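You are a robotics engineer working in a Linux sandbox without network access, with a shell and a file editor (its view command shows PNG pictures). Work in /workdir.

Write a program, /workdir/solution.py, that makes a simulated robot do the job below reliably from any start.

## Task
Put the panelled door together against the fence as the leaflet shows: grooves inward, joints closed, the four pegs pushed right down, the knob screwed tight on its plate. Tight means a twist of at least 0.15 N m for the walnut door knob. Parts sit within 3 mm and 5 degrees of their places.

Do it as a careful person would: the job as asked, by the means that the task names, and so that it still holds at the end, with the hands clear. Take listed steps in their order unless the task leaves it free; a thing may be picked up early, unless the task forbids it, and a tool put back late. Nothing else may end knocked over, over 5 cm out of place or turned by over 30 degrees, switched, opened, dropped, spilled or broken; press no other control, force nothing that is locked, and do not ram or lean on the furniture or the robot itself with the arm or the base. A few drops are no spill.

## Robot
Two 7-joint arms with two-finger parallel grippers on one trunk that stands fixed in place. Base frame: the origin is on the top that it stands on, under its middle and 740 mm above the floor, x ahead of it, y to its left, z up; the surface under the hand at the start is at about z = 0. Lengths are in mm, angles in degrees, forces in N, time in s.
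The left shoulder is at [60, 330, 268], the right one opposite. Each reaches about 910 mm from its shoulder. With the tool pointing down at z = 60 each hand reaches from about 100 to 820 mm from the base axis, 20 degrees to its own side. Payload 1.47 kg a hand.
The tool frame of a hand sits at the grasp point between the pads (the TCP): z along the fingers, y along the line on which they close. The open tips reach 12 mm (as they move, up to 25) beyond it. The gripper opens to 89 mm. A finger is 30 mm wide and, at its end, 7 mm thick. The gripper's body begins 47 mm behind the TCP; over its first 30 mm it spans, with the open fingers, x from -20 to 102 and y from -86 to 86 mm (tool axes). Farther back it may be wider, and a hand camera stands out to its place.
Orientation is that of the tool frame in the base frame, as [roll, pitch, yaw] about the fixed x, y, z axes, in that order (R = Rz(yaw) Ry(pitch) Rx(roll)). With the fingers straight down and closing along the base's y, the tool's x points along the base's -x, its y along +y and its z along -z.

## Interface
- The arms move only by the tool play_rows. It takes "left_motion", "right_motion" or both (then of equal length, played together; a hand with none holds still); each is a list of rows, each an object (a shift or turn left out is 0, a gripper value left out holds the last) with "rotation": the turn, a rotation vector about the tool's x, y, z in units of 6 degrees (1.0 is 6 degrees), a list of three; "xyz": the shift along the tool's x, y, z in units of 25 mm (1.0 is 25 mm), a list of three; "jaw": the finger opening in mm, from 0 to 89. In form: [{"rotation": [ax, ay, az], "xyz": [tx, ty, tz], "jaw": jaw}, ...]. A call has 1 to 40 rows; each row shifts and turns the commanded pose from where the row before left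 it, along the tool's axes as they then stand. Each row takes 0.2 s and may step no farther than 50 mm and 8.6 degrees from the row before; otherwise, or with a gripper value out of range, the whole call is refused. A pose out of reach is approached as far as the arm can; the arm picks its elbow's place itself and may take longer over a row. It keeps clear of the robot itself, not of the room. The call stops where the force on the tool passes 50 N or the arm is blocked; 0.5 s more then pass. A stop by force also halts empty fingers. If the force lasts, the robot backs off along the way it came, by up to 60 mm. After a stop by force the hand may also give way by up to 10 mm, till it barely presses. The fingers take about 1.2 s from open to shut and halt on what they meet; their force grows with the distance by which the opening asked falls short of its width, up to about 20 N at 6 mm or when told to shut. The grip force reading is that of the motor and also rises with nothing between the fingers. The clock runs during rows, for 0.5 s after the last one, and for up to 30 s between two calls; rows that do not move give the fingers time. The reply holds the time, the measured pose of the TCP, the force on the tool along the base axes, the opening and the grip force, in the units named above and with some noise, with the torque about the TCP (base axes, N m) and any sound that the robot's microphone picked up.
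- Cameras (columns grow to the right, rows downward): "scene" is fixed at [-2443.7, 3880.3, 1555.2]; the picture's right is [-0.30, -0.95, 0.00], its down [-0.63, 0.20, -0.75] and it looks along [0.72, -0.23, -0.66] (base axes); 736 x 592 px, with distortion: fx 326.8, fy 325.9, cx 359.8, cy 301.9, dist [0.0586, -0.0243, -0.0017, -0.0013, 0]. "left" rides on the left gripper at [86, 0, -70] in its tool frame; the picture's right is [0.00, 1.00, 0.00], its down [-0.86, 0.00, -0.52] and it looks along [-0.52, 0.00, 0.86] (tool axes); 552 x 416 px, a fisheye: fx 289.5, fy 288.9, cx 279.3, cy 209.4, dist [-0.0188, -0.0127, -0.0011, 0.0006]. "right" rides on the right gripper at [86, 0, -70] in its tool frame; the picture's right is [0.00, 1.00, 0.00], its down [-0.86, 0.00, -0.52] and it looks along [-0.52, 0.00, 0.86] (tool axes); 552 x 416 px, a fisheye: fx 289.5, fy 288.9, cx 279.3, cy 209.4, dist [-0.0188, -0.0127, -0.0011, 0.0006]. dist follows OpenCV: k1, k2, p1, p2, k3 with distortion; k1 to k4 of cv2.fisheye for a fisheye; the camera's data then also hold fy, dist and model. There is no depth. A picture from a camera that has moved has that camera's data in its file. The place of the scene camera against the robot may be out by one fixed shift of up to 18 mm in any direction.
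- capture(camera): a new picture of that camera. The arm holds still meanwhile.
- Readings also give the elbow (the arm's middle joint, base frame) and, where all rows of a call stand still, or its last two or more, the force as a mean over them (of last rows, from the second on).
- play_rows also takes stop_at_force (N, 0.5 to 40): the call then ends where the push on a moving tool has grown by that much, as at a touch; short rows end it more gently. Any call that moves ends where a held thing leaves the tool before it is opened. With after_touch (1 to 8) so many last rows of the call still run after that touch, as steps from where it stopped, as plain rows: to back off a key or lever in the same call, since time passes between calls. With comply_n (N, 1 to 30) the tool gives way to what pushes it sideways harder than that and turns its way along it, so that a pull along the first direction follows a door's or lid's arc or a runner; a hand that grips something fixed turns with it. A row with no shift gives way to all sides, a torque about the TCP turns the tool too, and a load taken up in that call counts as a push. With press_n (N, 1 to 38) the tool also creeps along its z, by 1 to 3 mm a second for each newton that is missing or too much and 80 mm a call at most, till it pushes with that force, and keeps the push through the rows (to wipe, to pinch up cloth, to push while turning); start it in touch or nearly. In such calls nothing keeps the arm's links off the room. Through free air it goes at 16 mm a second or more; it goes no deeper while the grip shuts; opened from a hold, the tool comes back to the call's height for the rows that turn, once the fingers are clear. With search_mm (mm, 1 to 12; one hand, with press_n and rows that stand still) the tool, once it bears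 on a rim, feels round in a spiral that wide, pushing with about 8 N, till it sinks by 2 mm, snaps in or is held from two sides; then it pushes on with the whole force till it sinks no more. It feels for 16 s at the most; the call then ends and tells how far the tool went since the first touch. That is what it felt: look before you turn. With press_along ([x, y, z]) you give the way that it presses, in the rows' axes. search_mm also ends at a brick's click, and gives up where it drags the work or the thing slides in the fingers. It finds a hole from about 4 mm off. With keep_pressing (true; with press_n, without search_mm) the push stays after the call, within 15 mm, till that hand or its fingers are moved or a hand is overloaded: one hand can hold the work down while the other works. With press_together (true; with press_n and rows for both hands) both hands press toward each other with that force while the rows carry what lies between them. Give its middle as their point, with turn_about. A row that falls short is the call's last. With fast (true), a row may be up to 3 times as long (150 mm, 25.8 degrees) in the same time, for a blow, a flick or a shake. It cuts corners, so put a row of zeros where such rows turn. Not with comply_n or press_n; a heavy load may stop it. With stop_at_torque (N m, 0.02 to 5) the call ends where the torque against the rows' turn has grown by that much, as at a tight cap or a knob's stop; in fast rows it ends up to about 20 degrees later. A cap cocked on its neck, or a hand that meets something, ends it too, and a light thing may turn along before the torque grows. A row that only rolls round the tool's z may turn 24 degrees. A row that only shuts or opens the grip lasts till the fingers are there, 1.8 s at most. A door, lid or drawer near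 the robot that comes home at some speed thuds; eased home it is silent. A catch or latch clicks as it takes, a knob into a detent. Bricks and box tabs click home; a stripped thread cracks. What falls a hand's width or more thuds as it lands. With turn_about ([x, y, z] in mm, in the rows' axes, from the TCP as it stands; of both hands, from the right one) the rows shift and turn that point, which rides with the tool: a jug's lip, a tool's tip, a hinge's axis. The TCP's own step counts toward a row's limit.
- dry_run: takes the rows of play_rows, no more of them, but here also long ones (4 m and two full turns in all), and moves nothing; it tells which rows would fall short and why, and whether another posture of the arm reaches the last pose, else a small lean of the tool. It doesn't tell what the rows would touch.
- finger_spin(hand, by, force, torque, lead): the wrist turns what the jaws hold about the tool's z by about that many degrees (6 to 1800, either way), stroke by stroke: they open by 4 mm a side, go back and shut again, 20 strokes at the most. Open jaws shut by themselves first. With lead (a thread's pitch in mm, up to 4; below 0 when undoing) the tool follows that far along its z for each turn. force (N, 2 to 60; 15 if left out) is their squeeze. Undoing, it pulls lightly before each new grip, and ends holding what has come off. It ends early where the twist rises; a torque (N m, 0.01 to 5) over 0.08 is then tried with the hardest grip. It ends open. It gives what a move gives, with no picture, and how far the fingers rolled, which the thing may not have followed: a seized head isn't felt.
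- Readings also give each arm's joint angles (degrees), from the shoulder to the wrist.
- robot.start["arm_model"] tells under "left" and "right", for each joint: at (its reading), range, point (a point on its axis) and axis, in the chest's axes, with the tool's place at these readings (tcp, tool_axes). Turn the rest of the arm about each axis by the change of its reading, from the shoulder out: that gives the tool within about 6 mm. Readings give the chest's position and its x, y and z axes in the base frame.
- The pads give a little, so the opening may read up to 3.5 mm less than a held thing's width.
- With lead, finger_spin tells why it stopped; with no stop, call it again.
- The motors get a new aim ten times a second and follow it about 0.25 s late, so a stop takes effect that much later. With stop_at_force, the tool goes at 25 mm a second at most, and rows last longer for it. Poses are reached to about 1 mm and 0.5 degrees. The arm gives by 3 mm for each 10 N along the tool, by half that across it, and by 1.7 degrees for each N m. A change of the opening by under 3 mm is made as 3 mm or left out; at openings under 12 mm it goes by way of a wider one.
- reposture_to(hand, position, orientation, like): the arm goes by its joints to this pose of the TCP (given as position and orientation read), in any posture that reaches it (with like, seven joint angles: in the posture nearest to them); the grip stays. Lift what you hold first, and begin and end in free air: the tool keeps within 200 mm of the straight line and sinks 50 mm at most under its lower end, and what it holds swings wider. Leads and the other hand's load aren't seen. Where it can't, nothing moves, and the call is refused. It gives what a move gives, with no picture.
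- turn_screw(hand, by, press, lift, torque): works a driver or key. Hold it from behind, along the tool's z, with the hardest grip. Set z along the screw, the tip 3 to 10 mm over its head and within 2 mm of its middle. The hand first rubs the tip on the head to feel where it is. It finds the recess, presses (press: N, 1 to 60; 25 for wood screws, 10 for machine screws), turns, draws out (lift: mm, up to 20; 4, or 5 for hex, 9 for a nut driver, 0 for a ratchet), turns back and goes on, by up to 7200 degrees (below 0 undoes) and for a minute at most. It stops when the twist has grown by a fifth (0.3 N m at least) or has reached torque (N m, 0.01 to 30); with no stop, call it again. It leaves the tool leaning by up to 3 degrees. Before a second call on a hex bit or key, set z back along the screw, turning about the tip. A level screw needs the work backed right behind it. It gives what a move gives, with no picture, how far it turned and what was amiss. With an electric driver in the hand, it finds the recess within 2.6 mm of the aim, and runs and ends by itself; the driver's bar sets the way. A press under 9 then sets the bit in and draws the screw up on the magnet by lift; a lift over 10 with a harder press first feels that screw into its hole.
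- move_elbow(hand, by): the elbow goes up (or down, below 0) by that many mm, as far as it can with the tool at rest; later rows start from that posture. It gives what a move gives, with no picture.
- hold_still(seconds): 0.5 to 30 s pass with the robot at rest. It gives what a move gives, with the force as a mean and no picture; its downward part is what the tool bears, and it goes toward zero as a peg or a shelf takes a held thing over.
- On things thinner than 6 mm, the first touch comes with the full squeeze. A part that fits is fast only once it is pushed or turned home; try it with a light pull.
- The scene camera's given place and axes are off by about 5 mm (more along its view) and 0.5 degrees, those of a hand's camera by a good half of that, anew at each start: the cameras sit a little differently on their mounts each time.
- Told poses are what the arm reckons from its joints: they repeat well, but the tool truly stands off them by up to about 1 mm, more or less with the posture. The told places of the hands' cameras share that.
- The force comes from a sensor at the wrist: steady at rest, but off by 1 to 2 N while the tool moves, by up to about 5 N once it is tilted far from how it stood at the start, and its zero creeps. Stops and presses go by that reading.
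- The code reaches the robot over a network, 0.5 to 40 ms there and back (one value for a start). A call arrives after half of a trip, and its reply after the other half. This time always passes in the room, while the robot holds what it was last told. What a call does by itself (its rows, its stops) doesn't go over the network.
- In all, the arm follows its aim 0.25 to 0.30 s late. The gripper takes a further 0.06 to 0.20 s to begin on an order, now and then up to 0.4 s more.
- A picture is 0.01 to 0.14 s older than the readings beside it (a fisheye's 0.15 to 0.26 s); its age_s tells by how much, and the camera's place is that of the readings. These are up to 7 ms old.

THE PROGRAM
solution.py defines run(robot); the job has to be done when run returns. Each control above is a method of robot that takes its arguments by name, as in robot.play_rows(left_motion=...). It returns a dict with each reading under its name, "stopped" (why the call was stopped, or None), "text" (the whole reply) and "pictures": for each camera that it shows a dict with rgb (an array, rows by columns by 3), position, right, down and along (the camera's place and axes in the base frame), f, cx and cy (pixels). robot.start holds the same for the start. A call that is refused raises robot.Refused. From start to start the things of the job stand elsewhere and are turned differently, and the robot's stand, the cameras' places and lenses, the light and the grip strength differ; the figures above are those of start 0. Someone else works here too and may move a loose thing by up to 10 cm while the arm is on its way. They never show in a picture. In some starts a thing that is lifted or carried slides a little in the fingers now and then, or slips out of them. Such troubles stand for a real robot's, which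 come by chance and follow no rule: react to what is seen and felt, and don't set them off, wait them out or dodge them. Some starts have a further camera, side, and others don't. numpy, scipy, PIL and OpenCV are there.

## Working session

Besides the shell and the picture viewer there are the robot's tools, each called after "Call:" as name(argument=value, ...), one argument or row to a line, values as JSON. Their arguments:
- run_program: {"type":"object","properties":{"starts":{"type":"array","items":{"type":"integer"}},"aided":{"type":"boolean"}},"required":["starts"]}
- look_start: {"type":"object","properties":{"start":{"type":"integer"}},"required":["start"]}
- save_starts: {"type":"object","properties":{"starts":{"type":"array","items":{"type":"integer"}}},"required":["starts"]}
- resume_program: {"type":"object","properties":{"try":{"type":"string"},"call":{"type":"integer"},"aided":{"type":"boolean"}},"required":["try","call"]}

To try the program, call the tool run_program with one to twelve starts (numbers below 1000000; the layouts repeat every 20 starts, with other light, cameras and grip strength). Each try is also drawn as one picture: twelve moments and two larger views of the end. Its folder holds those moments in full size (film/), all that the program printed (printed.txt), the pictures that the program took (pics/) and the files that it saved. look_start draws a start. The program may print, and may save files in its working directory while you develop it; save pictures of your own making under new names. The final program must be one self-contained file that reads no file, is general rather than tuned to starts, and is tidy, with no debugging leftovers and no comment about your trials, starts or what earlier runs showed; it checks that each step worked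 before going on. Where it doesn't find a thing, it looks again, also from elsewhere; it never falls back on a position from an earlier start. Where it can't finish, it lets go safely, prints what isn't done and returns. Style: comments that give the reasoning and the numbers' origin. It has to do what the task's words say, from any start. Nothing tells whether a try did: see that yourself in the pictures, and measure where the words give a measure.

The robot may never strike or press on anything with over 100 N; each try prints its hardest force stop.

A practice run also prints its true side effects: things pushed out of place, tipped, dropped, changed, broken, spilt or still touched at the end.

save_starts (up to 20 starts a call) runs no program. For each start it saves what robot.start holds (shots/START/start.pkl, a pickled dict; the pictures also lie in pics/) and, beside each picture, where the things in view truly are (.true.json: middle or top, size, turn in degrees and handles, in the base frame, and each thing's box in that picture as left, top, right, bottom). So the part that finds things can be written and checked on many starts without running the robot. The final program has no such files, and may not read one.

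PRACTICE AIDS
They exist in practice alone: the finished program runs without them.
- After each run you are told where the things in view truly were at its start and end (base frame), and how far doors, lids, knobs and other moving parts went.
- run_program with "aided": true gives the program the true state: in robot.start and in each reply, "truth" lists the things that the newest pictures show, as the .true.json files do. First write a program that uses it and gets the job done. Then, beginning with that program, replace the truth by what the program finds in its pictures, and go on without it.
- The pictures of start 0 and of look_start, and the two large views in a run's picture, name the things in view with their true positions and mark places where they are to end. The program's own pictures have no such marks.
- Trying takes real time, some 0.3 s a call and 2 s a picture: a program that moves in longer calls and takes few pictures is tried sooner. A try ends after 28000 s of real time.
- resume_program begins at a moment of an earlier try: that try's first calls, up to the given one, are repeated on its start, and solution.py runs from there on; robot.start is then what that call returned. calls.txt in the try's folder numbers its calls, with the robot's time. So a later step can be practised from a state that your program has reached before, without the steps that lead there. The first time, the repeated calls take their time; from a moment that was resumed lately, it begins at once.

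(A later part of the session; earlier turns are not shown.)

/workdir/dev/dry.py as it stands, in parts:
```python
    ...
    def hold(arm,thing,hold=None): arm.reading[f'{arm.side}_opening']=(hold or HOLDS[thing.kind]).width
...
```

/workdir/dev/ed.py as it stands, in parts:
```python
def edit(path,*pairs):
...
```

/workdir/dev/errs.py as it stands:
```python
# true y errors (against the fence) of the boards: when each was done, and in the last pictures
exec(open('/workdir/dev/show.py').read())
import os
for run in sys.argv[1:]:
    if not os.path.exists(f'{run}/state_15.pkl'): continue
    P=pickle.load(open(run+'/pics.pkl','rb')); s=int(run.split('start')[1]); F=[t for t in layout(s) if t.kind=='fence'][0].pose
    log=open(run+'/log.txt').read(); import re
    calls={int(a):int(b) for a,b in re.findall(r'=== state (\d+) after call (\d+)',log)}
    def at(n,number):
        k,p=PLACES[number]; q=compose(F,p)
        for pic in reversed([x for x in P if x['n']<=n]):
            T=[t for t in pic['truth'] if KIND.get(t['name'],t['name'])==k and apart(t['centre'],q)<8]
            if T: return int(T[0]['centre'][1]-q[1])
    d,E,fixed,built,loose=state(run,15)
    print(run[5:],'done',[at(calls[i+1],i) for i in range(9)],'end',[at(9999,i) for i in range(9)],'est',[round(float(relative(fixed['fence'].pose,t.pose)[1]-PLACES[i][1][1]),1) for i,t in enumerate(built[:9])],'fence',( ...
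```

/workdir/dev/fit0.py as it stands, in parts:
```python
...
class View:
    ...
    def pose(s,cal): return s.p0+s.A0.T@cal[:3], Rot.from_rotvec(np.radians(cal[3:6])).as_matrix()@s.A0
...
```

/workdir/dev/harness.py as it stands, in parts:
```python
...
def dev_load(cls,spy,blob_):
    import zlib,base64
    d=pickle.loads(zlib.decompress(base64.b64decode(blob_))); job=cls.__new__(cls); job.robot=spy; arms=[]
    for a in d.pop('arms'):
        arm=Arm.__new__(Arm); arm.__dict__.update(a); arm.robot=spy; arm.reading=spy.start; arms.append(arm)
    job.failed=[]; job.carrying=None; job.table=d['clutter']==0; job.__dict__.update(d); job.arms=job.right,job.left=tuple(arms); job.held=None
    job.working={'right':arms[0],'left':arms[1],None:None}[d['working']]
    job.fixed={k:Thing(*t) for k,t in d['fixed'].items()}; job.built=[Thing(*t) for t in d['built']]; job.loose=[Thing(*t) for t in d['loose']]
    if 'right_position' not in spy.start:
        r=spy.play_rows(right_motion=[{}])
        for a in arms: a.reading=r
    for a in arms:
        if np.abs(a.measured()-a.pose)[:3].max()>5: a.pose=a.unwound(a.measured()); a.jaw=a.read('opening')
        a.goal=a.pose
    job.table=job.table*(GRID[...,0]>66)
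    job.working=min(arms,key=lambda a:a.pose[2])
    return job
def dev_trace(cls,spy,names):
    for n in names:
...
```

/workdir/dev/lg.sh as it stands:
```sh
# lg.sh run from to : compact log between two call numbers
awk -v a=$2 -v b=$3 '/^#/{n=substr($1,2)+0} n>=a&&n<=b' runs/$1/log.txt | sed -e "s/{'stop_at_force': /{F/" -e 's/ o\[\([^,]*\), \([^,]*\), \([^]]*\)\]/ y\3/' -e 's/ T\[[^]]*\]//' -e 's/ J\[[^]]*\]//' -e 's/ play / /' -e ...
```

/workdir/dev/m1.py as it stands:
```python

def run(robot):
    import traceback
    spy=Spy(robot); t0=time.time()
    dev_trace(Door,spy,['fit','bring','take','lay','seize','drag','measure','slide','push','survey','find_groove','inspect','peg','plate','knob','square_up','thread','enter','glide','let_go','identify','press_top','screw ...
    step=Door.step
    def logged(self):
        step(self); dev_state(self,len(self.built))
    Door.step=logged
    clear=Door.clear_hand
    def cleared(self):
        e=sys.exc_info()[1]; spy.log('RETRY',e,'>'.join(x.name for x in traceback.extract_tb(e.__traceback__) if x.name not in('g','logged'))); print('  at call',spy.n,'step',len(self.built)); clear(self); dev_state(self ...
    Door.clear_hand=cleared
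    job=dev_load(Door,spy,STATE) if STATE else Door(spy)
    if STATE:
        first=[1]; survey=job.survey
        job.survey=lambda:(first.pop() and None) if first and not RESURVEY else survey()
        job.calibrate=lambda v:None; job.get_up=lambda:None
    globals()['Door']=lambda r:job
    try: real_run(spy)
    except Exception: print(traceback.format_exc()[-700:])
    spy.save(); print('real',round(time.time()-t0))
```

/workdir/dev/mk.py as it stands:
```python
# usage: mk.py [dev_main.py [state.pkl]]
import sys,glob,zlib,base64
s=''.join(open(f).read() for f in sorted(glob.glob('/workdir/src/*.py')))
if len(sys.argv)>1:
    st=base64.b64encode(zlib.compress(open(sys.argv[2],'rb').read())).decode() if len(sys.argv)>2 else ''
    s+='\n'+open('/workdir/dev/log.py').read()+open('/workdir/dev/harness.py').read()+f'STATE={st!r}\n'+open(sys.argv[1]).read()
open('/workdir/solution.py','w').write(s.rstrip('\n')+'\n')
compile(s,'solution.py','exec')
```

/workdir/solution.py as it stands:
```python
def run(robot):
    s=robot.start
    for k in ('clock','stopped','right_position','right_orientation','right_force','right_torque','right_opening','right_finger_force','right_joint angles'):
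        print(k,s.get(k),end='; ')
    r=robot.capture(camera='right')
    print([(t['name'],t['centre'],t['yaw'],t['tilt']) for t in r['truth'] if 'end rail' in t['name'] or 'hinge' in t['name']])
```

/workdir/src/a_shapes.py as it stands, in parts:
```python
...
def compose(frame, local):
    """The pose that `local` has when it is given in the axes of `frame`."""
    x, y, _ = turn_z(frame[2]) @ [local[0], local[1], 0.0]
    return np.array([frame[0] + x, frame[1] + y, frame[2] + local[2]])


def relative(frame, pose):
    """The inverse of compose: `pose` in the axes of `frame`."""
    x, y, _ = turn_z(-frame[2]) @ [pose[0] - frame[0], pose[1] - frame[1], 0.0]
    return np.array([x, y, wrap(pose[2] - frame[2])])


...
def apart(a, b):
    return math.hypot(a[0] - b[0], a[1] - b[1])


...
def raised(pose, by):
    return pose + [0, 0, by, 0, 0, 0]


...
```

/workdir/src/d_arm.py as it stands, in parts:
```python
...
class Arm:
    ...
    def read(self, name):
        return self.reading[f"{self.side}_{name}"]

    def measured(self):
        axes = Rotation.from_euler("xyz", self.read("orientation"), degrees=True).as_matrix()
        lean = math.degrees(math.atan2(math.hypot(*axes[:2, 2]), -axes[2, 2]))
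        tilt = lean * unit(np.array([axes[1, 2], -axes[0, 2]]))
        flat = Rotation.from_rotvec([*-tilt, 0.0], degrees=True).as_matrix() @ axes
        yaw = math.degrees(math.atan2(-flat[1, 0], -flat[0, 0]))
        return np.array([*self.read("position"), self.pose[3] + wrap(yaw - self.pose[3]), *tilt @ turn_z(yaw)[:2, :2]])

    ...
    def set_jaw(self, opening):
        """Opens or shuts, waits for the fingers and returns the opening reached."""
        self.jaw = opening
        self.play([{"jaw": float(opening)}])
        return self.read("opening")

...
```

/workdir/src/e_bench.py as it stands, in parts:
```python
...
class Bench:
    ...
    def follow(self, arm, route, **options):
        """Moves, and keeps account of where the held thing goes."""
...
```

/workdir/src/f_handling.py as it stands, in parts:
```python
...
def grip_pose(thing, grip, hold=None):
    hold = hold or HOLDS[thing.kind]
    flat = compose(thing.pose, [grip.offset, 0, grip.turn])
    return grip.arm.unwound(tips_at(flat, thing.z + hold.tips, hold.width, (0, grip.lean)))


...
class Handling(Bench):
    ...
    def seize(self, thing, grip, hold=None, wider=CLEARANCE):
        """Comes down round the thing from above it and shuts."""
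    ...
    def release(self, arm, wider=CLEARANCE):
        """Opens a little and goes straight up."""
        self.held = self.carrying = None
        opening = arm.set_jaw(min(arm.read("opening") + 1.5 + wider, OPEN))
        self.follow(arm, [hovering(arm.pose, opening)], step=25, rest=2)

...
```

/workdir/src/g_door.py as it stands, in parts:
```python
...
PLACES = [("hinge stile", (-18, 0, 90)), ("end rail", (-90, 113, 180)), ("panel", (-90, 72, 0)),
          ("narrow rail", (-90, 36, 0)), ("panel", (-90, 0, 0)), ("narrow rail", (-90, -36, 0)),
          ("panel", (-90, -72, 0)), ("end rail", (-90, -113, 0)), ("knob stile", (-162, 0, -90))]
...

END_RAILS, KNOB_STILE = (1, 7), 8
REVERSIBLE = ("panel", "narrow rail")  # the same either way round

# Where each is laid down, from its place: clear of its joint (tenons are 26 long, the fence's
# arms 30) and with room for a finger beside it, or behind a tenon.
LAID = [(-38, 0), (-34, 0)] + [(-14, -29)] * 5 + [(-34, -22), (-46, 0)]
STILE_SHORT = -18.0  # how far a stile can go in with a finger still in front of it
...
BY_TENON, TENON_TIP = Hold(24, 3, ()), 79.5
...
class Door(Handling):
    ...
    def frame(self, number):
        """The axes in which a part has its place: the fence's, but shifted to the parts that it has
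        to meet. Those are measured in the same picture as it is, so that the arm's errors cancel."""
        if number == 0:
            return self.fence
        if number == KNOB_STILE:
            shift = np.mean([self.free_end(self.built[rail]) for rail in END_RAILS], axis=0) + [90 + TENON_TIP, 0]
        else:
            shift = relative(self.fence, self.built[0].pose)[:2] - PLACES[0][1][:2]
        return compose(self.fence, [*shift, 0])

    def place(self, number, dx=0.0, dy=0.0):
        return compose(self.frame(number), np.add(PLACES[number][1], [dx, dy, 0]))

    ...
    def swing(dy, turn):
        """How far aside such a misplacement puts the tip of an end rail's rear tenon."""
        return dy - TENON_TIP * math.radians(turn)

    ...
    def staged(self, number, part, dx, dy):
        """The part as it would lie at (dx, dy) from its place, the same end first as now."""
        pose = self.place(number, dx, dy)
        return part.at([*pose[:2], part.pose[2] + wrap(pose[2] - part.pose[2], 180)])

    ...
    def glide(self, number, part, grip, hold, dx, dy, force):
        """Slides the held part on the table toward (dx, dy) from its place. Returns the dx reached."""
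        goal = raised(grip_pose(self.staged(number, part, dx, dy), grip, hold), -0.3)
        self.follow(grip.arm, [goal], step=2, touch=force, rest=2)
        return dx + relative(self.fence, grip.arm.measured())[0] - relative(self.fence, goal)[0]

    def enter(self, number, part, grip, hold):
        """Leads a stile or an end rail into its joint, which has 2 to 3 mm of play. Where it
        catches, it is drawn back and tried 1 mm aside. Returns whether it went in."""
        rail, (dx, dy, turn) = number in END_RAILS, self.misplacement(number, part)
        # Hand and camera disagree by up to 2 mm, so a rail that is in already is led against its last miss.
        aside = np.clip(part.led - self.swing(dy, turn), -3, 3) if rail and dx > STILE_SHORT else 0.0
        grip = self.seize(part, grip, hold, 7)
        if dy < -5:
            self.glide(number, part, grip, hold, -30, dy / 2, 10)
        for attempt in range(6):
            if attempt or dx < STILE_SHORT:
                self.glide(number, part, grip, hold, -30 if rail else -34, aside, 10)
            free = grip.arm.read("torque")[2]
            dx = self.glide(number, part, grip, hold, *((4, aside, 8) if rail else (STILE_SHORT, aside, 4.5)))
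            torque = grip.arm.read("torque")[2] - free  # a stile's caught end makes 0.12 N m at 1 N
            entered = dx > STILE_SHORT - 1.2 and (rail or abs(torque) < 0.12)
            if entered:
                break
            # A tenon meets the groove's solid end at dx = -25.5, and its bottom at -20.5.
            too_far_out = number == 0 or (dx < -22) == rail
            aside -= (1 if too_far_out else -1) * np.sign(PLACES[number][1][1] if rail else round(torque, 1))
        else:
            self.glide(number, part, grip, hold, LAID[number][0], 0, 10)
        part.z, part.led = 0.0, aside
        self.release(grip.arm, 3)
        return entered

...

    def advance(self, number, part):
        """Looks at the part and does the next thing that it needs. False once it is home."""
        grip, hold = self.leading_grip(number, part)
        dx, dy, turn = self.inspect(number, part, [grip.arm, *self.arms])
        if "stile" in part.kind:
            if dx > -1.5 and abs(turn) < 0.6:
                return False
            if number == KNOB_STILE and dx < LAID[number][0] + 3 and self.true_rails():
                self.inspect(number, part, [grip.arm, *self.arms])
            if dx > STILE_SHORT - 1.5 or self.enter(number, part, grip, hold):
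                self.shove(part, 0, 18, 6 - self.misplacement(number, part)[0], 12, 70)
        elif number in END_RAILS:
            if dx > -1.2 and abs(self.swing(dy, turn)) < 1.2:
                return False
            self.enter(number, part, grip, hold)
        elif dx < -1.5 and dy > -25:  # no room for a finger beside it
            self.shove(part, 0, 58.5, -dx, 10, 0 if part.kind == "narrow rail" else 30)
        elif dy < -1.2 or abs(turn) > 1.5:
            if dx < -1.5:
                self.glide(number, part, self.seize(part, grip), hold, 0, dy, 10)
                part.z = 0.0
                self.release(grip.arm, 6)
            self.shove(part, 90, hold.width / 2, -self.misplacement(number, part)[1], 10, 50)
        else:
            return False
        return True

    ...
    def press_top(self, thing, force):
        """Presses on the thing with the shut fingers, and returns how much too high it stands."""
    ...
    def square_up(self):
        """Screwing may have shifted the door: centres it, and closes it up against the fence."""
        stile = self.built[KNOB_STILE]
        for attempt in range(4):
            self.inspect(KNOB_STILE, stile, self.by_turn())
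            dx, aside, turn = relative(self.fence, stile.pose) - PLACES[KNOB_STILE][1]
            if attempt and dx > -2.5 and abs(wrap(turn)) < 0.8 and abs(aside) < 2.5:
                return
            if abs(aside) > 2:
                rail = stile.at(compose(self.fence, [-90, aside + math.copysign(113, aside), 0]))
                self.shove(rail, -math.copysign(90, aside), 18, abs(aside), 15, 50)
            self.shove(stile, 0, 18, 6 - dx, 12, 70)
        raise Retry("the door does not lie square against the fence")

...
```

```bash
cd /workdir; python3 dev/errs.py runs/029_* runs/030_* runs/031_* 2>&1 | cut -c1-220
```

```text
029_start60 done [0, 0, 0, 0, 1, 2, 0, 0, 0] end [1, 1, 0, 1, 1, 1, 1, 1, 1] est [0.2, 0.8, 0.0, 0.3, 1.2, 1.7, 0.1, 0.4, -0.4] fence [ 0.4  0.6 -0. ]
029_start61 done [0, 1, 0, 1, 1, 2, 0, 0, 1] end [1, 1, 1, 1, 2, 2, 2, 1, 1] est [1.5, 1.7, 1.0, 1.0, 1.5, 1.9, 0.5, 1.4, 0.7] fence [-0.1 -0.8  0. ]
029_start62 done [0, -1, 0, -1, -2, 0, -1, -1, -1] end [0, 1, -1, -1, -1, 0, 0, 1, 1] est [-0.2, -1.3, 0.2, 0.0, -1.3, 0.4, -0.7, -1.4, -1.4] fence [-0.4 -1.1  0. ]
029_start63 done [0, 1, 0, 0, -1, 0, 0, 0, 1] end [1, 1, 0, 0, 1, 1, 2, 1, 1] est [0.5, 0.8, 0.3, 0.1, -0.7, 0.1, 0.7, 0.8, 1.0] fence [-1.  -0.7  0. ]
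029_start64 done [0, -1, -1, -2, 0, -2, 0, -1, -1] end [0, 1, -1, -1, 0, 0, 0, 1, 1] est [0.0, -0.9, -0.8, -1.2, 0.4, -1.0, 0.6, -0.7, -1.0] fence [-0.8 -0.1  0.1]
029_start67 done [0, 0, 1, 2, 2, 0, 2, 0, 1] end [0, 0, 0, 1, 1, 1, 1, 1, 1] est [0.2, 1.2, 0.7, 1.6, 1.7, -0.6, 0.8, 0.5, 0.5] fence [ 1.6  0.6 -0.1]
029_start70 done [0, 0, 1, 0, 0, 0, 0, 0, -1] end [-1, -1, 0, 0, 0, 1, 1, -1, -1] est [0.8, 0.8, 1.3, 1.2, 1.2, 1.1, 0.9, 0.9, -0.8] fence [ 0.  -0.7 -0.1]
029_start72 done [0, -1, -1, 1, 1, 1, 0, 0, 0] end [0, 0, 0, 0, 1, 1, 1, 0, 0] est [-0.3, -0.2, -0.5, 0.8, 1.2, 0.6, 0.3, 0.4, -0.8] fence [ 0.4  0.9 -0. ]
029_start74 done [1, 0, 2, 2, 1, 1, 0, 0, 0] end [0, 1, 1, 1, 1, 2, 1, 1, 1] est [0.3, 0.7, 2.0, 1.8, 1.3, 1.8, 0.6, 0.2, 0.6] fence [-0.5 -0.3  0. ]
029_start79 done [1, 1, 0, 0, 0, 0, 1, 0, 0] end [0, 0, 0, 1, 1, 1, 2, 0, -1] est [-0.3, -0.6, 0.2, 0.5, 1.0, 0.5, 1.1, 0.5, -0.5] fence [0.3 0.4 0.1]
030_start65 done [0, 0, 0, 0, -1, -1, 0, -1, -1] end [0, 1, 0, 0, 0, 0, 1, 1, 1] est [0.1, 0.0, 0.7, 0.4, -0.3, -0.4, -0.0, -0.8, -0.5] fence [-0.2 -0.3  0.1]
030_start66 done [0, -1, 0, 1, -1, 0, 0, 0, 0] end [0, -1, -1, -1, -1, 0, 0, -1, -1] est [-0.1, 0.1, -0.6, 0.1, -1.9, -1.5, -1.7, 0.3, -0.9] fence [0.5 1.3 0.1]
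030_start68 done [0, -1, -1, -1, 1, 1, 0, 0, -1] end [0, 0, 0, 0, 1, 1, 1, 1, 0] est [-0.3, -1.8, -0.2, -0.5, 1.1, 0.9, 0.2, -0.6, 0.4] fence [-0.1 -0.4 -0. ]
030_start69 done [0, -1, -1, -1, -1, -1, -1, 0, 0] end [1, 1, -1, -1, 0, 0, 1, 1, 1] est [1.2, 0.2, -1.1, -0.6, -0.8, -1.0, -1.0, -0.1, -0.5] fence [ 0.5 -0.4  0.2]
030_start71 done [1, 0, 0, 2, 1, 1, 1, 0, -1] end [0, 0, 0, 0, 0, 1, 1, 0, 0] est [-1.9, -2.5, 0.4, 2.6, 0.6, 1.1, 1.2, -1.9, -0.7] fence [ 1.4  1.1 -0. ]
030_start73 done [0, 1, 0, 1, 2, 1, 1, 0, 0] end [0, 0, 0, 1, 1, 1, 2, 0, 0] est [-0.4, 0.2, -0.1, 2.0, 2.1, 1.5, 0.9, -0.2, -1.7] fence [ 0.   0.3 -0. ]
030_start75 done [1, 0, -1, 1, 0, 0, 1, 0, 0] end [0, 1, 0, 0, 0, 1, 1, 0, 0] est [-1.1, -0.4, -0.5, 1.1, -0.4, -0.3, 0.9, -0.3, -1.4] fence [ 0.8 -0.3 -0.1]
030_start76 done [0, 0, 0, 1, 0, 1, 0, 0, 0] end [0, 0, -1, 0, 0, 0, 1, 0, 1] est [-0.1, 0.3, 0.4, 1.3, 0.2, 1.1, 0.6, -0.2, -1.4] fence [ 0.3  0.4 -0. ]
030_start77 done [0, 0, 0, 1, 2, 1, -1, 0, 0] end [0, 0, 0, 1, 1, 2, 2, 0, 0] est [1.2, 0.7, 0.5, 1.1, 2.7, 1.8, -0.6, 0.2, 0.1] fence [ 0.7 -1.2 -0.2]
030_start78 done [0, 0, 1, 0, 0, 2, 1, 0, 0] end [0, 0, 0, 0, 0, 1, 1, 1, 0] est [-0.6, -0.3, 0.7, -0.1, 0.5, 1.8, 1.1, -0.9, -1.9] fence [ 2.3  0.6 -0.3]
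031_start80 done [-1, 0, 0, 0, -2, 0, 0, -1, 0] end [-1, 0, -1, -1, 0, 0, 1, 0, 0] est [-0.5, -0.3, -0.3, -0.6, -2.0, -0.0, 0.2, -0.3, -1.5] fence [ 0.9  0.1 -0.1]
031_start82 done [0, 0, -1, 0, 0, 0, -1, 0, 0] end [0, 0, -1, 0, 0, 1, 1, 0, 0] est [0.5, -0.7, -1.0, -0.2, -0.2, -0.0, -0.8, -0.0, -0.9] fence [-0.2  0.9  0.1]
031_start83 done [0, 0, 1, 1, 0, 0, 2, 1, 1] end [1, 0, 0, 1, 1, 2, 2, 1, 0] est [1.6, 2.3, 2.6, 3.0, 1.1, 1.2, 3.3, 2.5, 3.0] fence [ 0.4 -1.  -0. ]
031_start84 done [0, 0, 1, 0, 0, 0, -1, 1, 0] end [1, 0, 0, 0, 0, 1, 1, 1, 1] est [0.9, 0.6, 1.1, -0.0, 0.5, 0.0, -0.7, 0.8, 0.7] fence [-0.  -0.1  0. ]
031_start85 done [0, 0, 0, 0, 1, 0, 1, 0, 0] end [1, 0, 0, 1, 1, 2, 2, 0, 0] est [1.6, 0.4, -0.2, -0.1, 1.4, -0.1, 0.7, -0.6, -0.6] fence [ 0.8 -0.4  0.1]
031_start87 done [0, 0, 0, 1, -2, 0, 0, -1, 0] end [0, 0, 0, 0, 0, 0, 1, 0, 0] est [-0.2, 0.5, 1.1, 1.6, -0.8, 1.2, 1.1, 0.3, 1.1] fence [ 0.4 -0.5  0.1]
031_start89 done [0, 0, -1, 1, 1, 1, 0, -1, -1] end [1, 1, -1, 0, 0, 0, 1, 1, 1] est [-2.6, -0.1, -0.8, 0.7, 0.9, 0.9, -1.6, -1.0, -0.4] fence [1.5 0.5 0. ]
031_start91 done [0, -1, -1, -1, -2, -2, -1, -1, -1] end [-1, -1, -1, -1, -1, -1, 0, -1, -1] est [-0.8, -1.5, -0.9, -0.5, -2.1, -1.7, -0.6, -0.8, -1.9] fence [ 0.7 -0.8 -0. ]
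031_start93 done [0, 0, 0, 1, 1, 1, 1, 0, 1] end [0, 0, 1, 1, 2, 2, 2, 1, 0] est [-0.9, 1.2, 0.6, 1.7, 1.3, 1.2, 0.8, 1.0, -0.6] fence [0.4 1.1 0. ]
031_start96 done [1, 0, 0, -1, 1, 1, 0, 0, 0] end [0, 0, 0, 0, 1, 1, 0, 1, 0] est [0.5, 1.1, -0.1, -0.1, 1.2, 1.8, 0.3, 0.7, 0.8] fence [ 0.3 -0.6  0. ]
031_start97 done [-1, -1, -1, 1, 1, -1, -2, -1, 0] end [0, 0, 0, 1, 1, 2, 2, 1, 1] est [1.2, -1.2, 2.2, 3.3, 1.4, 1.5, -0.7, 0.0, 0.4] fence [-0.1 -1.8 -0.1]
031_start98 done [0, 1, 1, 0, 1, 1, 1, 1, 1] end [0, -1, -1, 0, 0, 1, 1, 0, -1] est [1.0, 1.3, 1.0, 0.2, 0.6, 1.0, 0.6, 1.9, -0.9] fence [-1.3 -0.   0.1]
```

```bash
cd /workdir; for r in 031_start80 031_start85; do n=$(grep -n '=== state 15' runs/$r/log.txt | cut -d: -f1); tail -n +$n runs/$r/log.txt | sed -e 's/ T\[[^]]*\]//' -e 's/ J\[[^]]*\]//' -e 's/ e\[[^]]*\]//' | cut -c1-140; done
```

```text
=== state 15 after call 651
> square_up
> inspect 8 knob stile[277.7  38.7 -90.1] ..
#652 play r  t1383.8 p[302.6, 38.9, 94.7] o[179.9, 0.1, 0.1] F[-0.2, -0.4, 0.2] w60.0 g0.1  
> measure right knob stile[277.7  38.7 -90.1] ..
#653 capture right -> pic 130
< knob stile[276.5  39.6 -89.5]
  off 8 [-0.86  0.06  0.52]
> push [258.53  39.66  -0.06] 8.359547598411012 12 70
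#654 play r  t1385.8 p[238.6, 39.2, 69.2] o[-179.9, -0.2, 0.1] F[0.0, -0.3, 0.0] w69.9 g0.1  
#655 play r {'stop_at_force': 8.0} t1388.4 p[238.3, 39.4, 22.4] o[-179.9, -0.1, 0.0] F[0.0, -0.5, 0.3] w69.9 g0.1  
#656 play r {'stop_at_force': 12.0} t1391.2 p[245.5, 39.7, 22.4] o[179.8, 0.2, 0.0] F[-1.0, -0.4, 0.4] w69.9 g0.0 stopped in row 12 (right h
#657 play r  t1393.0 p[238.5, 39.9, 68.7] o[-180.0, 0.0, 0.1] F[-0.1, -0.3, 0.0] w69.9 g0.2  
> inspect 8 knob stile[278.5  39.6 -90.1] ..
#658 play r  t1394.8 p[303.7, 39.6, 95.0] o[-180.0, 0.0, 0.1] F[0.0, -0.5, 0.1] w60.0 g0.0  
> measure right knob stile[278.5  39.6 -90.1] ..
#659 capture right -> pic 131
< knob stile[277.6  40.  -90.1]
  off 8 [-0.09  0.22 -0.05]
#660 play r  t1397.8 p[387.8, -241.0, 94.3] o[-180.0, -0.2, 15.0] F[-0.2, -0.4, 0.1] w60.0 g0.0  
#661 play r  t1400.0 p[388.0, -241.9, 319.9] o[-180.0, -0.2, 14.9] F[-0.2, -0.4, 0.0] w60.0 g0.1  
=== state 15 after call 434
> square_up
> inspect 8 knob stile[ 327.8 -161.3  269.9] ..
#435 play r  t982.4 p[353.1, -161.4, 95.0] o[179.9, 0.2, 0.0] F[0.4, 0.4, 0.3] w60.0 g0.0  
> measure right knob stile[ 327.8 -161.3  269.9] ..
#436 capture right -> pic 72
< knob stile[ 326.2 -161.   270.9]
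  off 8 [-2.17 -0.36  0.87]
> push [ 308.23 -160.99    0.07] 8.528368428057945 12 70
#437 play r  t984.4 p[288.0, -161.3, 68.8] o[179.9, 0.1, -0.1] F[0.6, 0.4, 0.1] w69.9 g0.0  
#438 play r {'stop_at_force': 8.0} t986.9 p[287.6, -161.4, 22.1] o[179.9, 0.2, 0.0] F[0.5, 0.1, 0.1] w69.9 g0.1  
#439 play r {'stop_at_force': 12.0} t989.6 p[295.5, -162.3, 21.1] o[179.6, 0.4, 0.0] F[-0.6, 0.0, 0.4] w69.9 g0.1 stopped in row 11 (right h
#440 play r  t991.3 p[288.1, -161.0, 68.4] o[-179.9, -0.1, 0.1] F[0.6, 0.3, 0.0] w69.9 g0.0  
> inspect 8 knob stile[ 328.5 -161.   270.1] ..
#441 play r  t993.1 p[353.6, -160.8, 95.8] o[-179.9, -0.1, 0.1] F[0.8, 0.6, -0.2] w60.0 g0.1  
> measure right knob stile[ 328.5 -161.   270.1] ..
#442 capture right -> pic 73
< knob stile[ 328.  -160.9  270. ]
  off 8 [-0.38 -0.33 -0.07]
#443 play r  t995.9 p[388.3, -241.9, 320.1] o[-179.9, -0.1, 15.2] F[0.4, 0.5, -0.2] w60.0 g0.0  
```

```bash
cd /workdir; cat dev/ed.py; python3 - <<'E'
import sys; sys.path.insert(0,'dev')
from ed import edit
edit('g_door.py',
'''END_RAILS, KNOB_STILE = (1, 7), 8
''','''END_RAILS, KNOB_STILE = (1, 7), 8
# Each push closes up the 2 mm of play between the inner parts toward +y. The frame
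# is set off the other way by a third of that, so that no part ends far from its place.
OFF_CENTRE = -0.6
''',
'''        if number == 0:
            return self.fence
''','''        if number == 0:
            return compose(self.fence, [0, OFF_CENTRE, 0])
''',
'''        goal = raised(grip_pose(self.staged(number, part, dx, dy), grip, hold), -0.3)
        self.follow(grip.arm, [goal], step=2, touch=force, rest=2)
        return dx + relative(self.fence, grip.arm.measured())[0] - relative(self.fence, goal)[0]
''','''        goal = raised(grip_pose(self.staged(number, part, dx, dy), grip, hold), -0.3)
        if hold is BY_TENON:
            goal[2] = grip.arm.pose[2]  # pressed down behind its body, a rail rears up at the front
        self.follow(grip.arm, [goal], step=2, touch=force, rest=2)
        return dx + relative(self.fence, grip.arm.measured())[0] - relative(self.fence, goal)[0]

    def slide(self, number, part, grip, hold, dx, dy):
        self.glide(number, part, self.seize(part, grip, hold), hold, dx, dy, 10)
        part.z = 0.0
        self.release(grip.arm, 6)
''',
'''            free = grip.arm.read("torque")[2]
''','''            if attempt and rail:
                for opening in (hold.width + 7, 0):  # the catch may have tipped it in the pads: let it lie flat
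                    grip.arm.set_jaw(opening)
            free = grip.arm.read("torque")[2]
''',
'''    def advance(self, number, part):
''','''    def rides_on_stile(self, rail):
        """A tenon on top of the stile looks much like one inside it, but lifts the rail's middle
        by 6 mm. The fingers stop 3 mm over a rail that lies flat, and so do not shift it."""
        return self.press_top(rail.at(rail.pose, 5), 5) > 0

    def advance(self, number, part):
''',
'''            if dx > -1.2 and abs(self.swing(dy, turn)) < 1.2:
                return False
            self.enter(number, part, grip, hold)
''','''            if dx > STILE_SHORT and self.rides_on_stile(part):
                self.slide(number, part, grip, hold, LAID[number][0], 0)
            elif dx > -1.2 and abs(self.swing(dy, turn)) < 1.2:
                return False
            else:
                self.enter(number, part, grip, hold)
''',
'''                self.glide(number, part, self.seize(part, grip), hold, 0, dy, 10)
                part.z = 0.0
                self.release(grip.arm, 6)
''','''                self.slide(number, part, grip, hold, 0, dy)
''',
'''relative(self.fence, stile.pose) - PLACES[KNOB_STILE][1]''','''relative(self.frame(0), stile.pose) - PLACES[KNOB_STILE][1]''',
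'''stile.at(compose(self.fence, [-90, aside''','''stile.at(compose(self.frame(0), [-90, aside''')
E
python3 - <<'E'
import pickle,numpy as np
d=pickle.load(open('/workdir/runs/033_start109/state_2.pkl','rb'))
d['loose'].append(d['built'].pop())
pickle.dump(d,open('/workdir/v/state_ride.pkl','wb'))
E
sed -i 's/^STOP_AT=.*/STOP_AT=3/' dev/m4.py; python3 dev/mk.py dev/m4.py v/state_ride.pkl
```

```text
def edit(path,*pairs):
    s=open('/workdir/src/'+path).read()
    for a,b in zip(pairs[::2],pairs[1::2]):
        if isinstance(a,tuple):
            assert s.count(a[0])==1,(path,a[0],s.count(a[0])); i=s.index(a[0]); j=s.index(a[1],i+1) if a[1] else len(s); s=s[:i]+b+s[j:]
        else:
            assert s.count(a)==1,(path,a,s.count(a)); s=s.replace(a,b)
    open('/workdir/src/'+path,'w').write(s)
```

Call:
resume_program(
  try="032_start109",
  call=96,
  aided=true,
)

```text
start 109: the program ran to its end; ended at 353 s after 80 calls; force stops 0; side effects: none; picture: runs/039_start109/film.png
truly, at the start (base frame, mm): hinge stile middle [185.0, 125.0, 9.0], turned -10.0 degrees; knob stile middle [155.0, 237.0, 14.0], turned -177.0 degrees; end rail middle [215.0, -27.0, 9.0], turned 152.0 degrees; narrow rail middle [370.0, -444.0, 9.0], turned 97.0 degrees; end rail middle [265.0, 339.0, 9.0], turned 30.0 degrees; narrow rail middle [263.0, -153.0, 9.0], turned 160.0 degrees; maple panel middle [248.0, -347.0, 9.0], turned -178.0 degrees; maple panel middle [193.0, -458.0, 9.0], turned 9.0 degrees; maple panel middle [216.0, -639.0, 9.0], turned -45.0 degrees; walnut peg middle [408.0, 237.0, 23.0], turned -90.0 degrees; walnut peg middle [452.0, 237.0, 23.0], turned -90.0 degrees; walnut peg middle [408.0, 193.0, 23.0], turned -90.0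 degrees; walnut peg middle [452.0, 193.0, 23.0], turned -90.0 degrees; brass knob plate middle [375.0, -560.0, 12.0], turned -90.0 degrees; walnut door knob middle [425.0, -362.0, 14.0], turned -25.0 degrees; door leaflet middle [587.0, -203.0, 133.0], turned -90.0 degrees
truly, at the end (base frame, mm): hinge stile middle [422.0, -160.0, 9.0], turned 90.0 degrees; knob stile middle [155.0, 237.0, 14.0], turned -177.0 degrees; end rail middle [350.0, -47.0, 9.0], turned -180.0 degrees; narrow rail middle [370.0, -444.0, 9.0], turned 97.0 degrees; end rail middle [265.0, 339.0, 9.0], turned 30.0 degrees; narrow rail middle [140.0, -41.0, 9.0], turned 90.0 degrees; maple panel middle [349.0, -89.0, 9.0], turned 180.0 degrees; maple panel middle [193.0, -458.0, 9.0], turned 9.0 degrees; maple panel middle [216.0, -639.0, 9.0], turned -45.0 degrees; walnut peg middle [408.0, 237.0, 23.0], turned -90.0 degrees; walnut peg middle [452.0, 237.0, 23.0], turned -90.0 degrees; walnut peg middle [408.0, 193.0, 23.0], turned -90.0 degrees; walnut peg middle [452.0, 193.0, 23.0], turned -90.0 degrees; brass knob plate middle [375.0, -560.0, 12.0], turned -90.0 degrees; walnut door knob middle [425.0, -362.0, 14.0], turned -25.0 degrees; door leaflet middle [587.0, -203.0, 133.0], turned -90.0 degrees
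Stopped: dev stop. Not done: narrow rail, panel, narrow rail, panel, end rail, knob stile, peg, peg, peg, peg, plate, knob.
  at call 79 step 3
real 191
```

```bash
cd /workdir; W=150 bash dev/lg.sh 039_start109 0 42 x
```

```text
> fit 1
> find_groove end rail[350.6 -47.4 180. ]
#1 r t203.7 p[390.6,-101.3,71.8] y-90.0 F[0.1,0.8,-0.2] w88.3 g0.1 
#2 cap right -> pic 0
< end rail[355.4 -39.9 189.9]
> bring end rail[355.4 -39.9 189.9] ..
> take end rail[355.4 -39.9 189.9] G(right,0.0,0)
#3 r t207.8 p[355.3,-39.6,74.5] y9.8 F[0.2,0.5,-0.3] w45.9 g0.0 
#4 cap right -> pic 1
#5 r t209.1 p[355.4,-39.6,104.4] y9.8 F[0.3,0.8,-0.1] w45.9 g0.0 
#6 cap right -> pic 2
< end rail[356.8 -53.2 179.1]
> seize end rail[356.8 -53.2 179.1] G(right,0.0,0)
#7 r t211.0 p[356.5,-52.9,74.3] y-0.9 F[0.5,0.6,0.0] w45.9 g0.0 
#8 r {F8.0} t213.8 p[357.1,-53.3,27.3] y-0.9 F[0.4,0.7,0.0] w45.9 g0.0 
#9 r t215.4 p[356.5,-52.9,27.7] y-0.9 F[0.3,0.7,0.3] w36.0 g20.6 
#10 r t216.3 p[356.6,-53.5,59.6] y-0.9 F[0.5,0.5,-0.4] w36.0 g21.3 
> lay end rail[357. -53.4 179.1]z32 G(right,0.3,0) end rail[315.7 -47.4 180.1]
#11 r t217.9 p[315.7,-46.5,59.4] y0.1 F[0.5,0.7,-0.4] w36.0 g20.7 
#12 r {F10.0} t219.9 p[315.9,-47.3,27.6] y0.1 F[0.6,0.7,0.1] w36.0 g20.8 
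#13 r t221.1 p[315.5,-48.2,27.4] y0.1 F[0.3,0.7,0.0] w47.1 g0.1 
#14 r t222.4 p[315.1,-47.2,73.4] y0.1 F[0.3,0.7,0.0] w47.1 g0.1 
#15 cap right -> pic 3
< end rail[312.4 -48.5 179.9]
> inspect 1 end rail[312.4 -48.5 179.9] ..
#16 r t224.3 p[337.2,-49.0,95.2] y-0.1 F[0.4,0.6,0.0] w60.1 g0.1 
#17 cap right -> pic 4
< end rail[312.9 -48.7 179.9]
 off 1 [-34.15 -1.32 -0.18]
> enter 1 end rail[312.9 -48.7 179.9] G(right,79.5,0) ..
> seize end rail[312.9 -48.7 179.9] G(right,79.5,0) .. 7
#18 r t226.4 p[233.8,-48.9,74.9] y-0.1 F[0.3,0.5,0.0] w31.3 g0.1 
#19 move r {'by': 60} t227.7 p[233.9,-49.1,75.0] y-0.1 F[0.5,0.4,-0.1] w31.3 g0.0 
#20 r {F8.0} t230.5 p[232.4,-48.4,28.1] y-0.1 F[0.1,0.7,0.0] w31.3 g0.0 
#21 r t231.7 p[232.5,-48.4,28.2] y-0.2 F[0.4,0.3,0.4] w23.9 g20.4 
> glide 1 end rail[313.2 -48.6 179.9] G(right,80.4,0) .. -30 0.0 10
#22 r {F10.0} t233.0 p[236.6,-47.0,28.5] y-0.2 F[0.4,0.4,0.0] w23.9 g20.8 
> glide 1 end rail[317. -47.2 180. ] G(right,80.4,0) .. 4 0.0 8
#23 r {F8.0} t237.6 p[270.2,-47.0,28.2] y-0.2 F[-2.3,0.5,1.0] w23.9 g20.9 
#24 r t238.8 p[271.2,-47.3,28.2] y-0.2 F[0.2,0.5,-0.1] w28.5 g0.2 
#25 r t240.1 p[270.7,-47.3,74.6] y-0.2 F[0.4,0.4,-0.1] w28.5 g0.1 
> inspect 1 end rail[350.8 -47.2 180. ] ..
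#26 r t242.2 p[370.7,-47.1,94.4] y0.1 F[0.1,0.6,-0.2] w60.5 g0.0 
#27 cap right -> pic 5
< end rail[350. -47.5 180.1]
 off 1 [ 0.58 -0.18 0.01]
> press_top end rail[350. -47.5 180.1]z5 5
#28 r t244.0 p[350.6,-47.3,72.4] y0.0 F[0.3,0.4,-0.3] w0.0 g17.3 
#29 r {F5.0} t247.8 p[350.4,-46.9,45.9] y0.0 F[0.3,0.4,-0.1] w0.0 g17.6 
#30 r t249.2 p[349.6,-47.5,72.5] y0.0 F[0.2,0.5,-0.4] w0.0 g17.2 
=== state 2 after call 30
> fit 2
> bring narrow rail[ 263.1 -153.7 159.7] .. site[ 440.1 -160.9 0.1]
> take narrow rail[ 263.1 -153.7 159.7] G(right,0.0,180)
#31 r t254.9 p[263.8,-153.7,74.9] y159.7 F[0.1,0.6,-0.3] w36.0 g0.0 
#32 cap right -> pic 6
< narrow rail[ 263.9 -153.9 159.7]
> seize narrow rail[ 263.9 -153.9 159.7] G(right,0.0,180)
#33 r {F8.0} t257.8 p[264.5,-154.3,28.0] y159.7 F[0.2,0.5,-0.2] w36.0 g0.0 
#34 r t258.9 p[264.5,-154.3,28.0] y159.7 F[0.2,0.2,-0.2] w26.0 g21.0 
#35 r t259.9 p[263.8,-153.9,59.9] y159.7 F[0.2,0.6,-0.5] w26.0 g20.8 
> lay narrow rail[ 263.4 -153.8 159.7]z32 G(right,-0.7,180) narrow rail[139.9 -41.3 90.1]
#36 r t263.1 p[139.6,-42.4,60.2] y90.2 F[0.2,0.5,-0.5] w26.0 g21.1 
#37 r {F10.0} t265.1 p[140.0,-42.6,28.3] y90.2 F[0.1,0.5,-0.6] w26.0 g20.9 
#38 r t266.1 p[140.0,-42.6,28.2] y90.2 F[0.2,0.4,-0.2] w37.2 g0.0 
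#39 r t267.4 p[139.8,-42.9,74.2] y90.2 F[0.2,0.5,-0.4] w37.2 g0.0 
#40 cap right -> pic 7
< narrow rail[140.5 -42.1 90.2]
> bring panel[ 248.5 -347.5 1.7] ..
> take panel[ 248.5 -347.5 1.7] G(left,0.0,180)
#41 r t269.3 p[278.2,-153.1,75.1] y48.3 F[0.3,0.5,-0.3] w37.2 g0.3 
#42 r t272.4 p[389.0,-241.0,320.3] y14.9 F[0.1,0.4,-0.4] w37.2 g0.1 
```

```bash
cd /workdir; python3 - <<'E'
s=open('dev/harness.py').read()
s=s.replace("    job.table=job.table*(GRID[...,0]>66)\n","    job.table=job.table*(GRID[...,0]>66)\n    for t in job.loose:\n        if t.kind=='end rail' and apart(t.pose,job.fence)<160: t.groove_known=True\n")
open('dev/harness.py','w').write(s)
E
sed -i 's/^STOP_AT=.*/STOP_AT=2/' dev/m4.py; python3 dev/mk.py dev/m4.py v/state_ride.pkl
```

```text
(no output)
```

Call:
resume_program(
  try="032_start109",
  call=96,
  aided=true,
)

```text
start 109: the program ran to its end; ended at 254 s after 29 calls; force stops 0; side effects: none; picture: runs/040_start109/film.png
truly, at the start (base frame, mm): hinge stile middle [185.0, 125.0, 9.0], turned -10.0 degrees; knob stile middle [155.0, 237.0, 14.0], turned -177.0 degrees; end rail middle [215.0, -27.0, 9.0], turned 152.0 degrees; narrow rail middle [370.0, -444.0, 9.0], turned 97.0 degrees; end rail middle [265.0, 339.0, 9.0], turned 30.0 degrees; narrow rail middle [263.0, -153.0, 9.0], turned 160.0 degrees; maple panel middle [248.0, -347.0, 9.0], turned -178.0 degrees; maple panel middle [193.0, -458.0, 9.0], turned 9.0 degrees; maple panel middle [216.0, -639.0, 9.0], turned -45.0 degrees; walnut peg middle [408.0, 237.0, 23.0], turned -90.0 degrees; walnut peg middle [452.0, 237.0, 23.0], turned -90.0 degrees; walnut peg middle [408.0, 193.0, 23.0], turned -90.0 degrees; walnut peg middle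 [452.0, 193.0, 23.0], turned -90.0 degrees; brass knob plate middle [375.0, -560.0, 12.0], turned -90.0 degrees; walnut door knob middle [425.0, -362.0, 14.0], turned -25.0 degrees; door leaflet middle [587.0, -203.0, 133.0], turned -90.0 degrees
truly, at the end (base frame, mm): hinge stile middle [422.0, -161.0, 9.0], turned 90.0 degrees; knob stile middle [155.0, 237.0, 14.0], turned -177.0 degrees; end rail middle [350.0, -48.0, 9.0], turned -180.0 degrees; narrow rail middle [370.0, -444.0, 9.0], turned 97.0 degrees; end rail middle [265.0, 339.0, 9.0], turned 30.0 degrees; narrow rail middle [263.0, -153.0, 9.0], turned 160.0 degrees; maple panel middle [248.0, -347.0, 9.0], turned -178.0 degrees; maple panel middle [193.0, -458.0, 9.0], turned 9.0 degrees; maple panel middle [216.0, -639.0, 9.0], turned -45.0 degrees; walnut peg middle [408.0, 237.0, 23.0], turned -90.0 degrees; walnut peg middle [452.0, 237.0, 23.0], turned -90.0 degrees; walnut peg middle [408.0, 193.0, 23.0], turned -90.0 degrees; walnut peg middle [452.0, 193.0, 23.0], turned -90.0 degrees; brass knob plate middle [375.0, -560.0, 12.0], turned -90.0 degrees; walnut door knob middle [425.0, -362.0, 14.0], turned -25.0 degrees; door leaflet middle [587.0, -203.0, 133.0], turned -90.0 degrees
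Stopped: dev stop. Not done: panel, narrow rail, panel, narrow rail, panel, end rail, knob stile, peg, peg, peg, peg, plate, knob.
  at call 28 step 2
real 98
```

```bash
cd /workdir; W=150 bash dev/lg.sh 040_start109 0 52 x
```

```text
> fit 1
> inspect 1 end rail[350.6 -47.4 180. ] ..
#1 r t201.8 p[370.3,-47.3,95.0] y0.1 F[0.2,0.6,-0.1] w59.5 g0.1 
#2 cap right -> pic 0
#3 r t203.1 p[369.8,-47.4,125.1] y0.1 F[0.2,0.4,0.1] w59.5 g0.0 
#4 cap right -> pic 1
< end rail[356.3 -52.1 180.3]
 off 1 [ 9.54 -4.51 0.21]
> press_top end rail[356.3 -52.1 180.3]z5 5
#5 r t205.2 p[356.5,-51.9,72.5] y-0.1 F[0.2,0.5,-0.2] w0.0 g16.3 
#6 r {F5.0} t207.9 p[356.2,-51.6,55.7] y-0.1 F[-0.2,0.4,0.6] w0.0 g16.0 stopped in row 11 (right hand): the force on the tool changed by as much as wa
#7 r t209.1 p[355.8,-52.7,72.3] y0.4 F[0.3,0.7,-0.1] w0.0 g16.1 
> slide 1 end rail[356.3 -52.1 180.3] G(right,79.5,0) .. -34 0
> seize end rail[356.3 -52.1 180.3] G(right,79.5,0) ..
#8 r t210.9 p[276.9,-52.0,75.3] y0.4 F[0.2,0.7,0.0] w34.1 g0.1 
#9 r {F8.0} t213.7 p[276.9,-53.4,27.5] y0.4 F[0.3,0.9,-0.1] w34.1 g0.2 
#10 r t214.8 p[276.8,-53.3,27.4] y0.4 F[0.2,0.5,-0.1] w23.9 g21.5 
> glide 1 end rail[356.3 -52.6 180.3] G(right,79.5,0) .. -34 0 10
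#11 r {F10.0} t220.2 p[232.7,-48.3,27.6] y0.0 F[-0.1,0.5,0.8] w23.9 g21.1 
#12 r t221.4 p[232.6,-48.3,27.5] y0.0 F[0.4,0.4,-0.2] w31.6 g0.0 
#13 r t222.7 p[233.2,-48.3,74.7] y0.0 F[0.1,0.6,-0.1] w31.6 g0.1 
> inspect 1 end rail[312.4 -48. 180. ] ..
#14 r t224.9 p[337.5,-48.2,95.8] y0.1 F[0.2,0.7,-0.1] w59.5 g0.1 
#15 cap right -> pic 2
< end rail[310.9 -49.4 180.5]
 off 1 [-35.94 -2.1 0.41]
> enter 1 end rail[310.9 -49.4 180.5] G(right,79.5,0) ..
> seize end rail[310.9 -49.4 180.5] G(right,79.5,0) .. 7
#16 r t227.0 p[231.2,-50.4,75.1] y0.5 F[0.4,0.7,-0.1] w30.7 g0.0 
#17 move r {'by': 60} t228.4 p[231.5,-50.6,74.9] y0.5 F[0.6,0.5,-0.2] w30.7 g0.1 
#18 r {F8.0} t231.1 p[231.3,-49.2,28.6] y0.5 F[0.2,0.5,-0.1] w30.7 g0.0 
#19 r t232.5 p[231.3,-49.2,28.6] y0.5 F[0.3,0.2,0.3] w23.9 g21.4 
> glide 1 end rail[310.9 -48.9 180.5] G(right,79.6,0) .. -30 0.0 10
#20 r {F10.0} t234.2 p[237.7,-47.7,28.5] y0.0 F[0.4,0.5,-0.1] w23.9 g20.9 
> glide 1 end rail[317.1 -47.5 180. ] G(right,79.6,0) .. 4 0.0 8
#21 r {F8.0} t238.6 p[270.5,-47.6,28.4] y0.0 F[-2.5,0.8,0.8] w23.9 g20.4 
#22 r t240.1 p[271.4,-47.9,28.5] y0.0 F[0.2,0.5,-0.2] w28.5 g0.0 
#23 r t241.5 p[271.6,-47.8,74.4] y0.0 F[0.4,0.6,-0.3] w28.5 g0.1 
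> inspect 1 end rail[350.4 -47.4 180. ] ..
#24 r t243.6 p[369.3,-46.5,95.2] y0.0 F[0.3,0.7,-0.1] w59.5 g0.1 
#25 cap right -> pic 3
< end rail[350.5 -48.3 180. ]
 off 1 [ 1.03 -0. -0.08]
> press_top end rail[350.5 -48.3 180. ]z5 5
#26 r t245.4 p[350.9,-49.1,72.6] y-0.1 F[0.2,0.5,-0.1] w0.0 g15.8 
#27 r {F5.0} t249.2 p[351.0,-48.2,45.6] y-0.1 F[0.0,0.4,-0.1] w0.0 g15.8 
#28 r t250.5 p[350.6,-49.3,73.2] y-0.1 F[0.2,0.6,-0.3] w0.0 g15.7 
=== state 2 after call 28
RETRY dev stop run>build>stop
> let_go
=== state r28 after call 28
#29 r t253.9 p[387.6,-241.3,320.0] y15.0 F[0.0,0.6,-0.3] w0.0 g15.2 
```

```bash
cd /workdir; python3 dev/mk.py dev/m1.py
```

```text
(no output)
```

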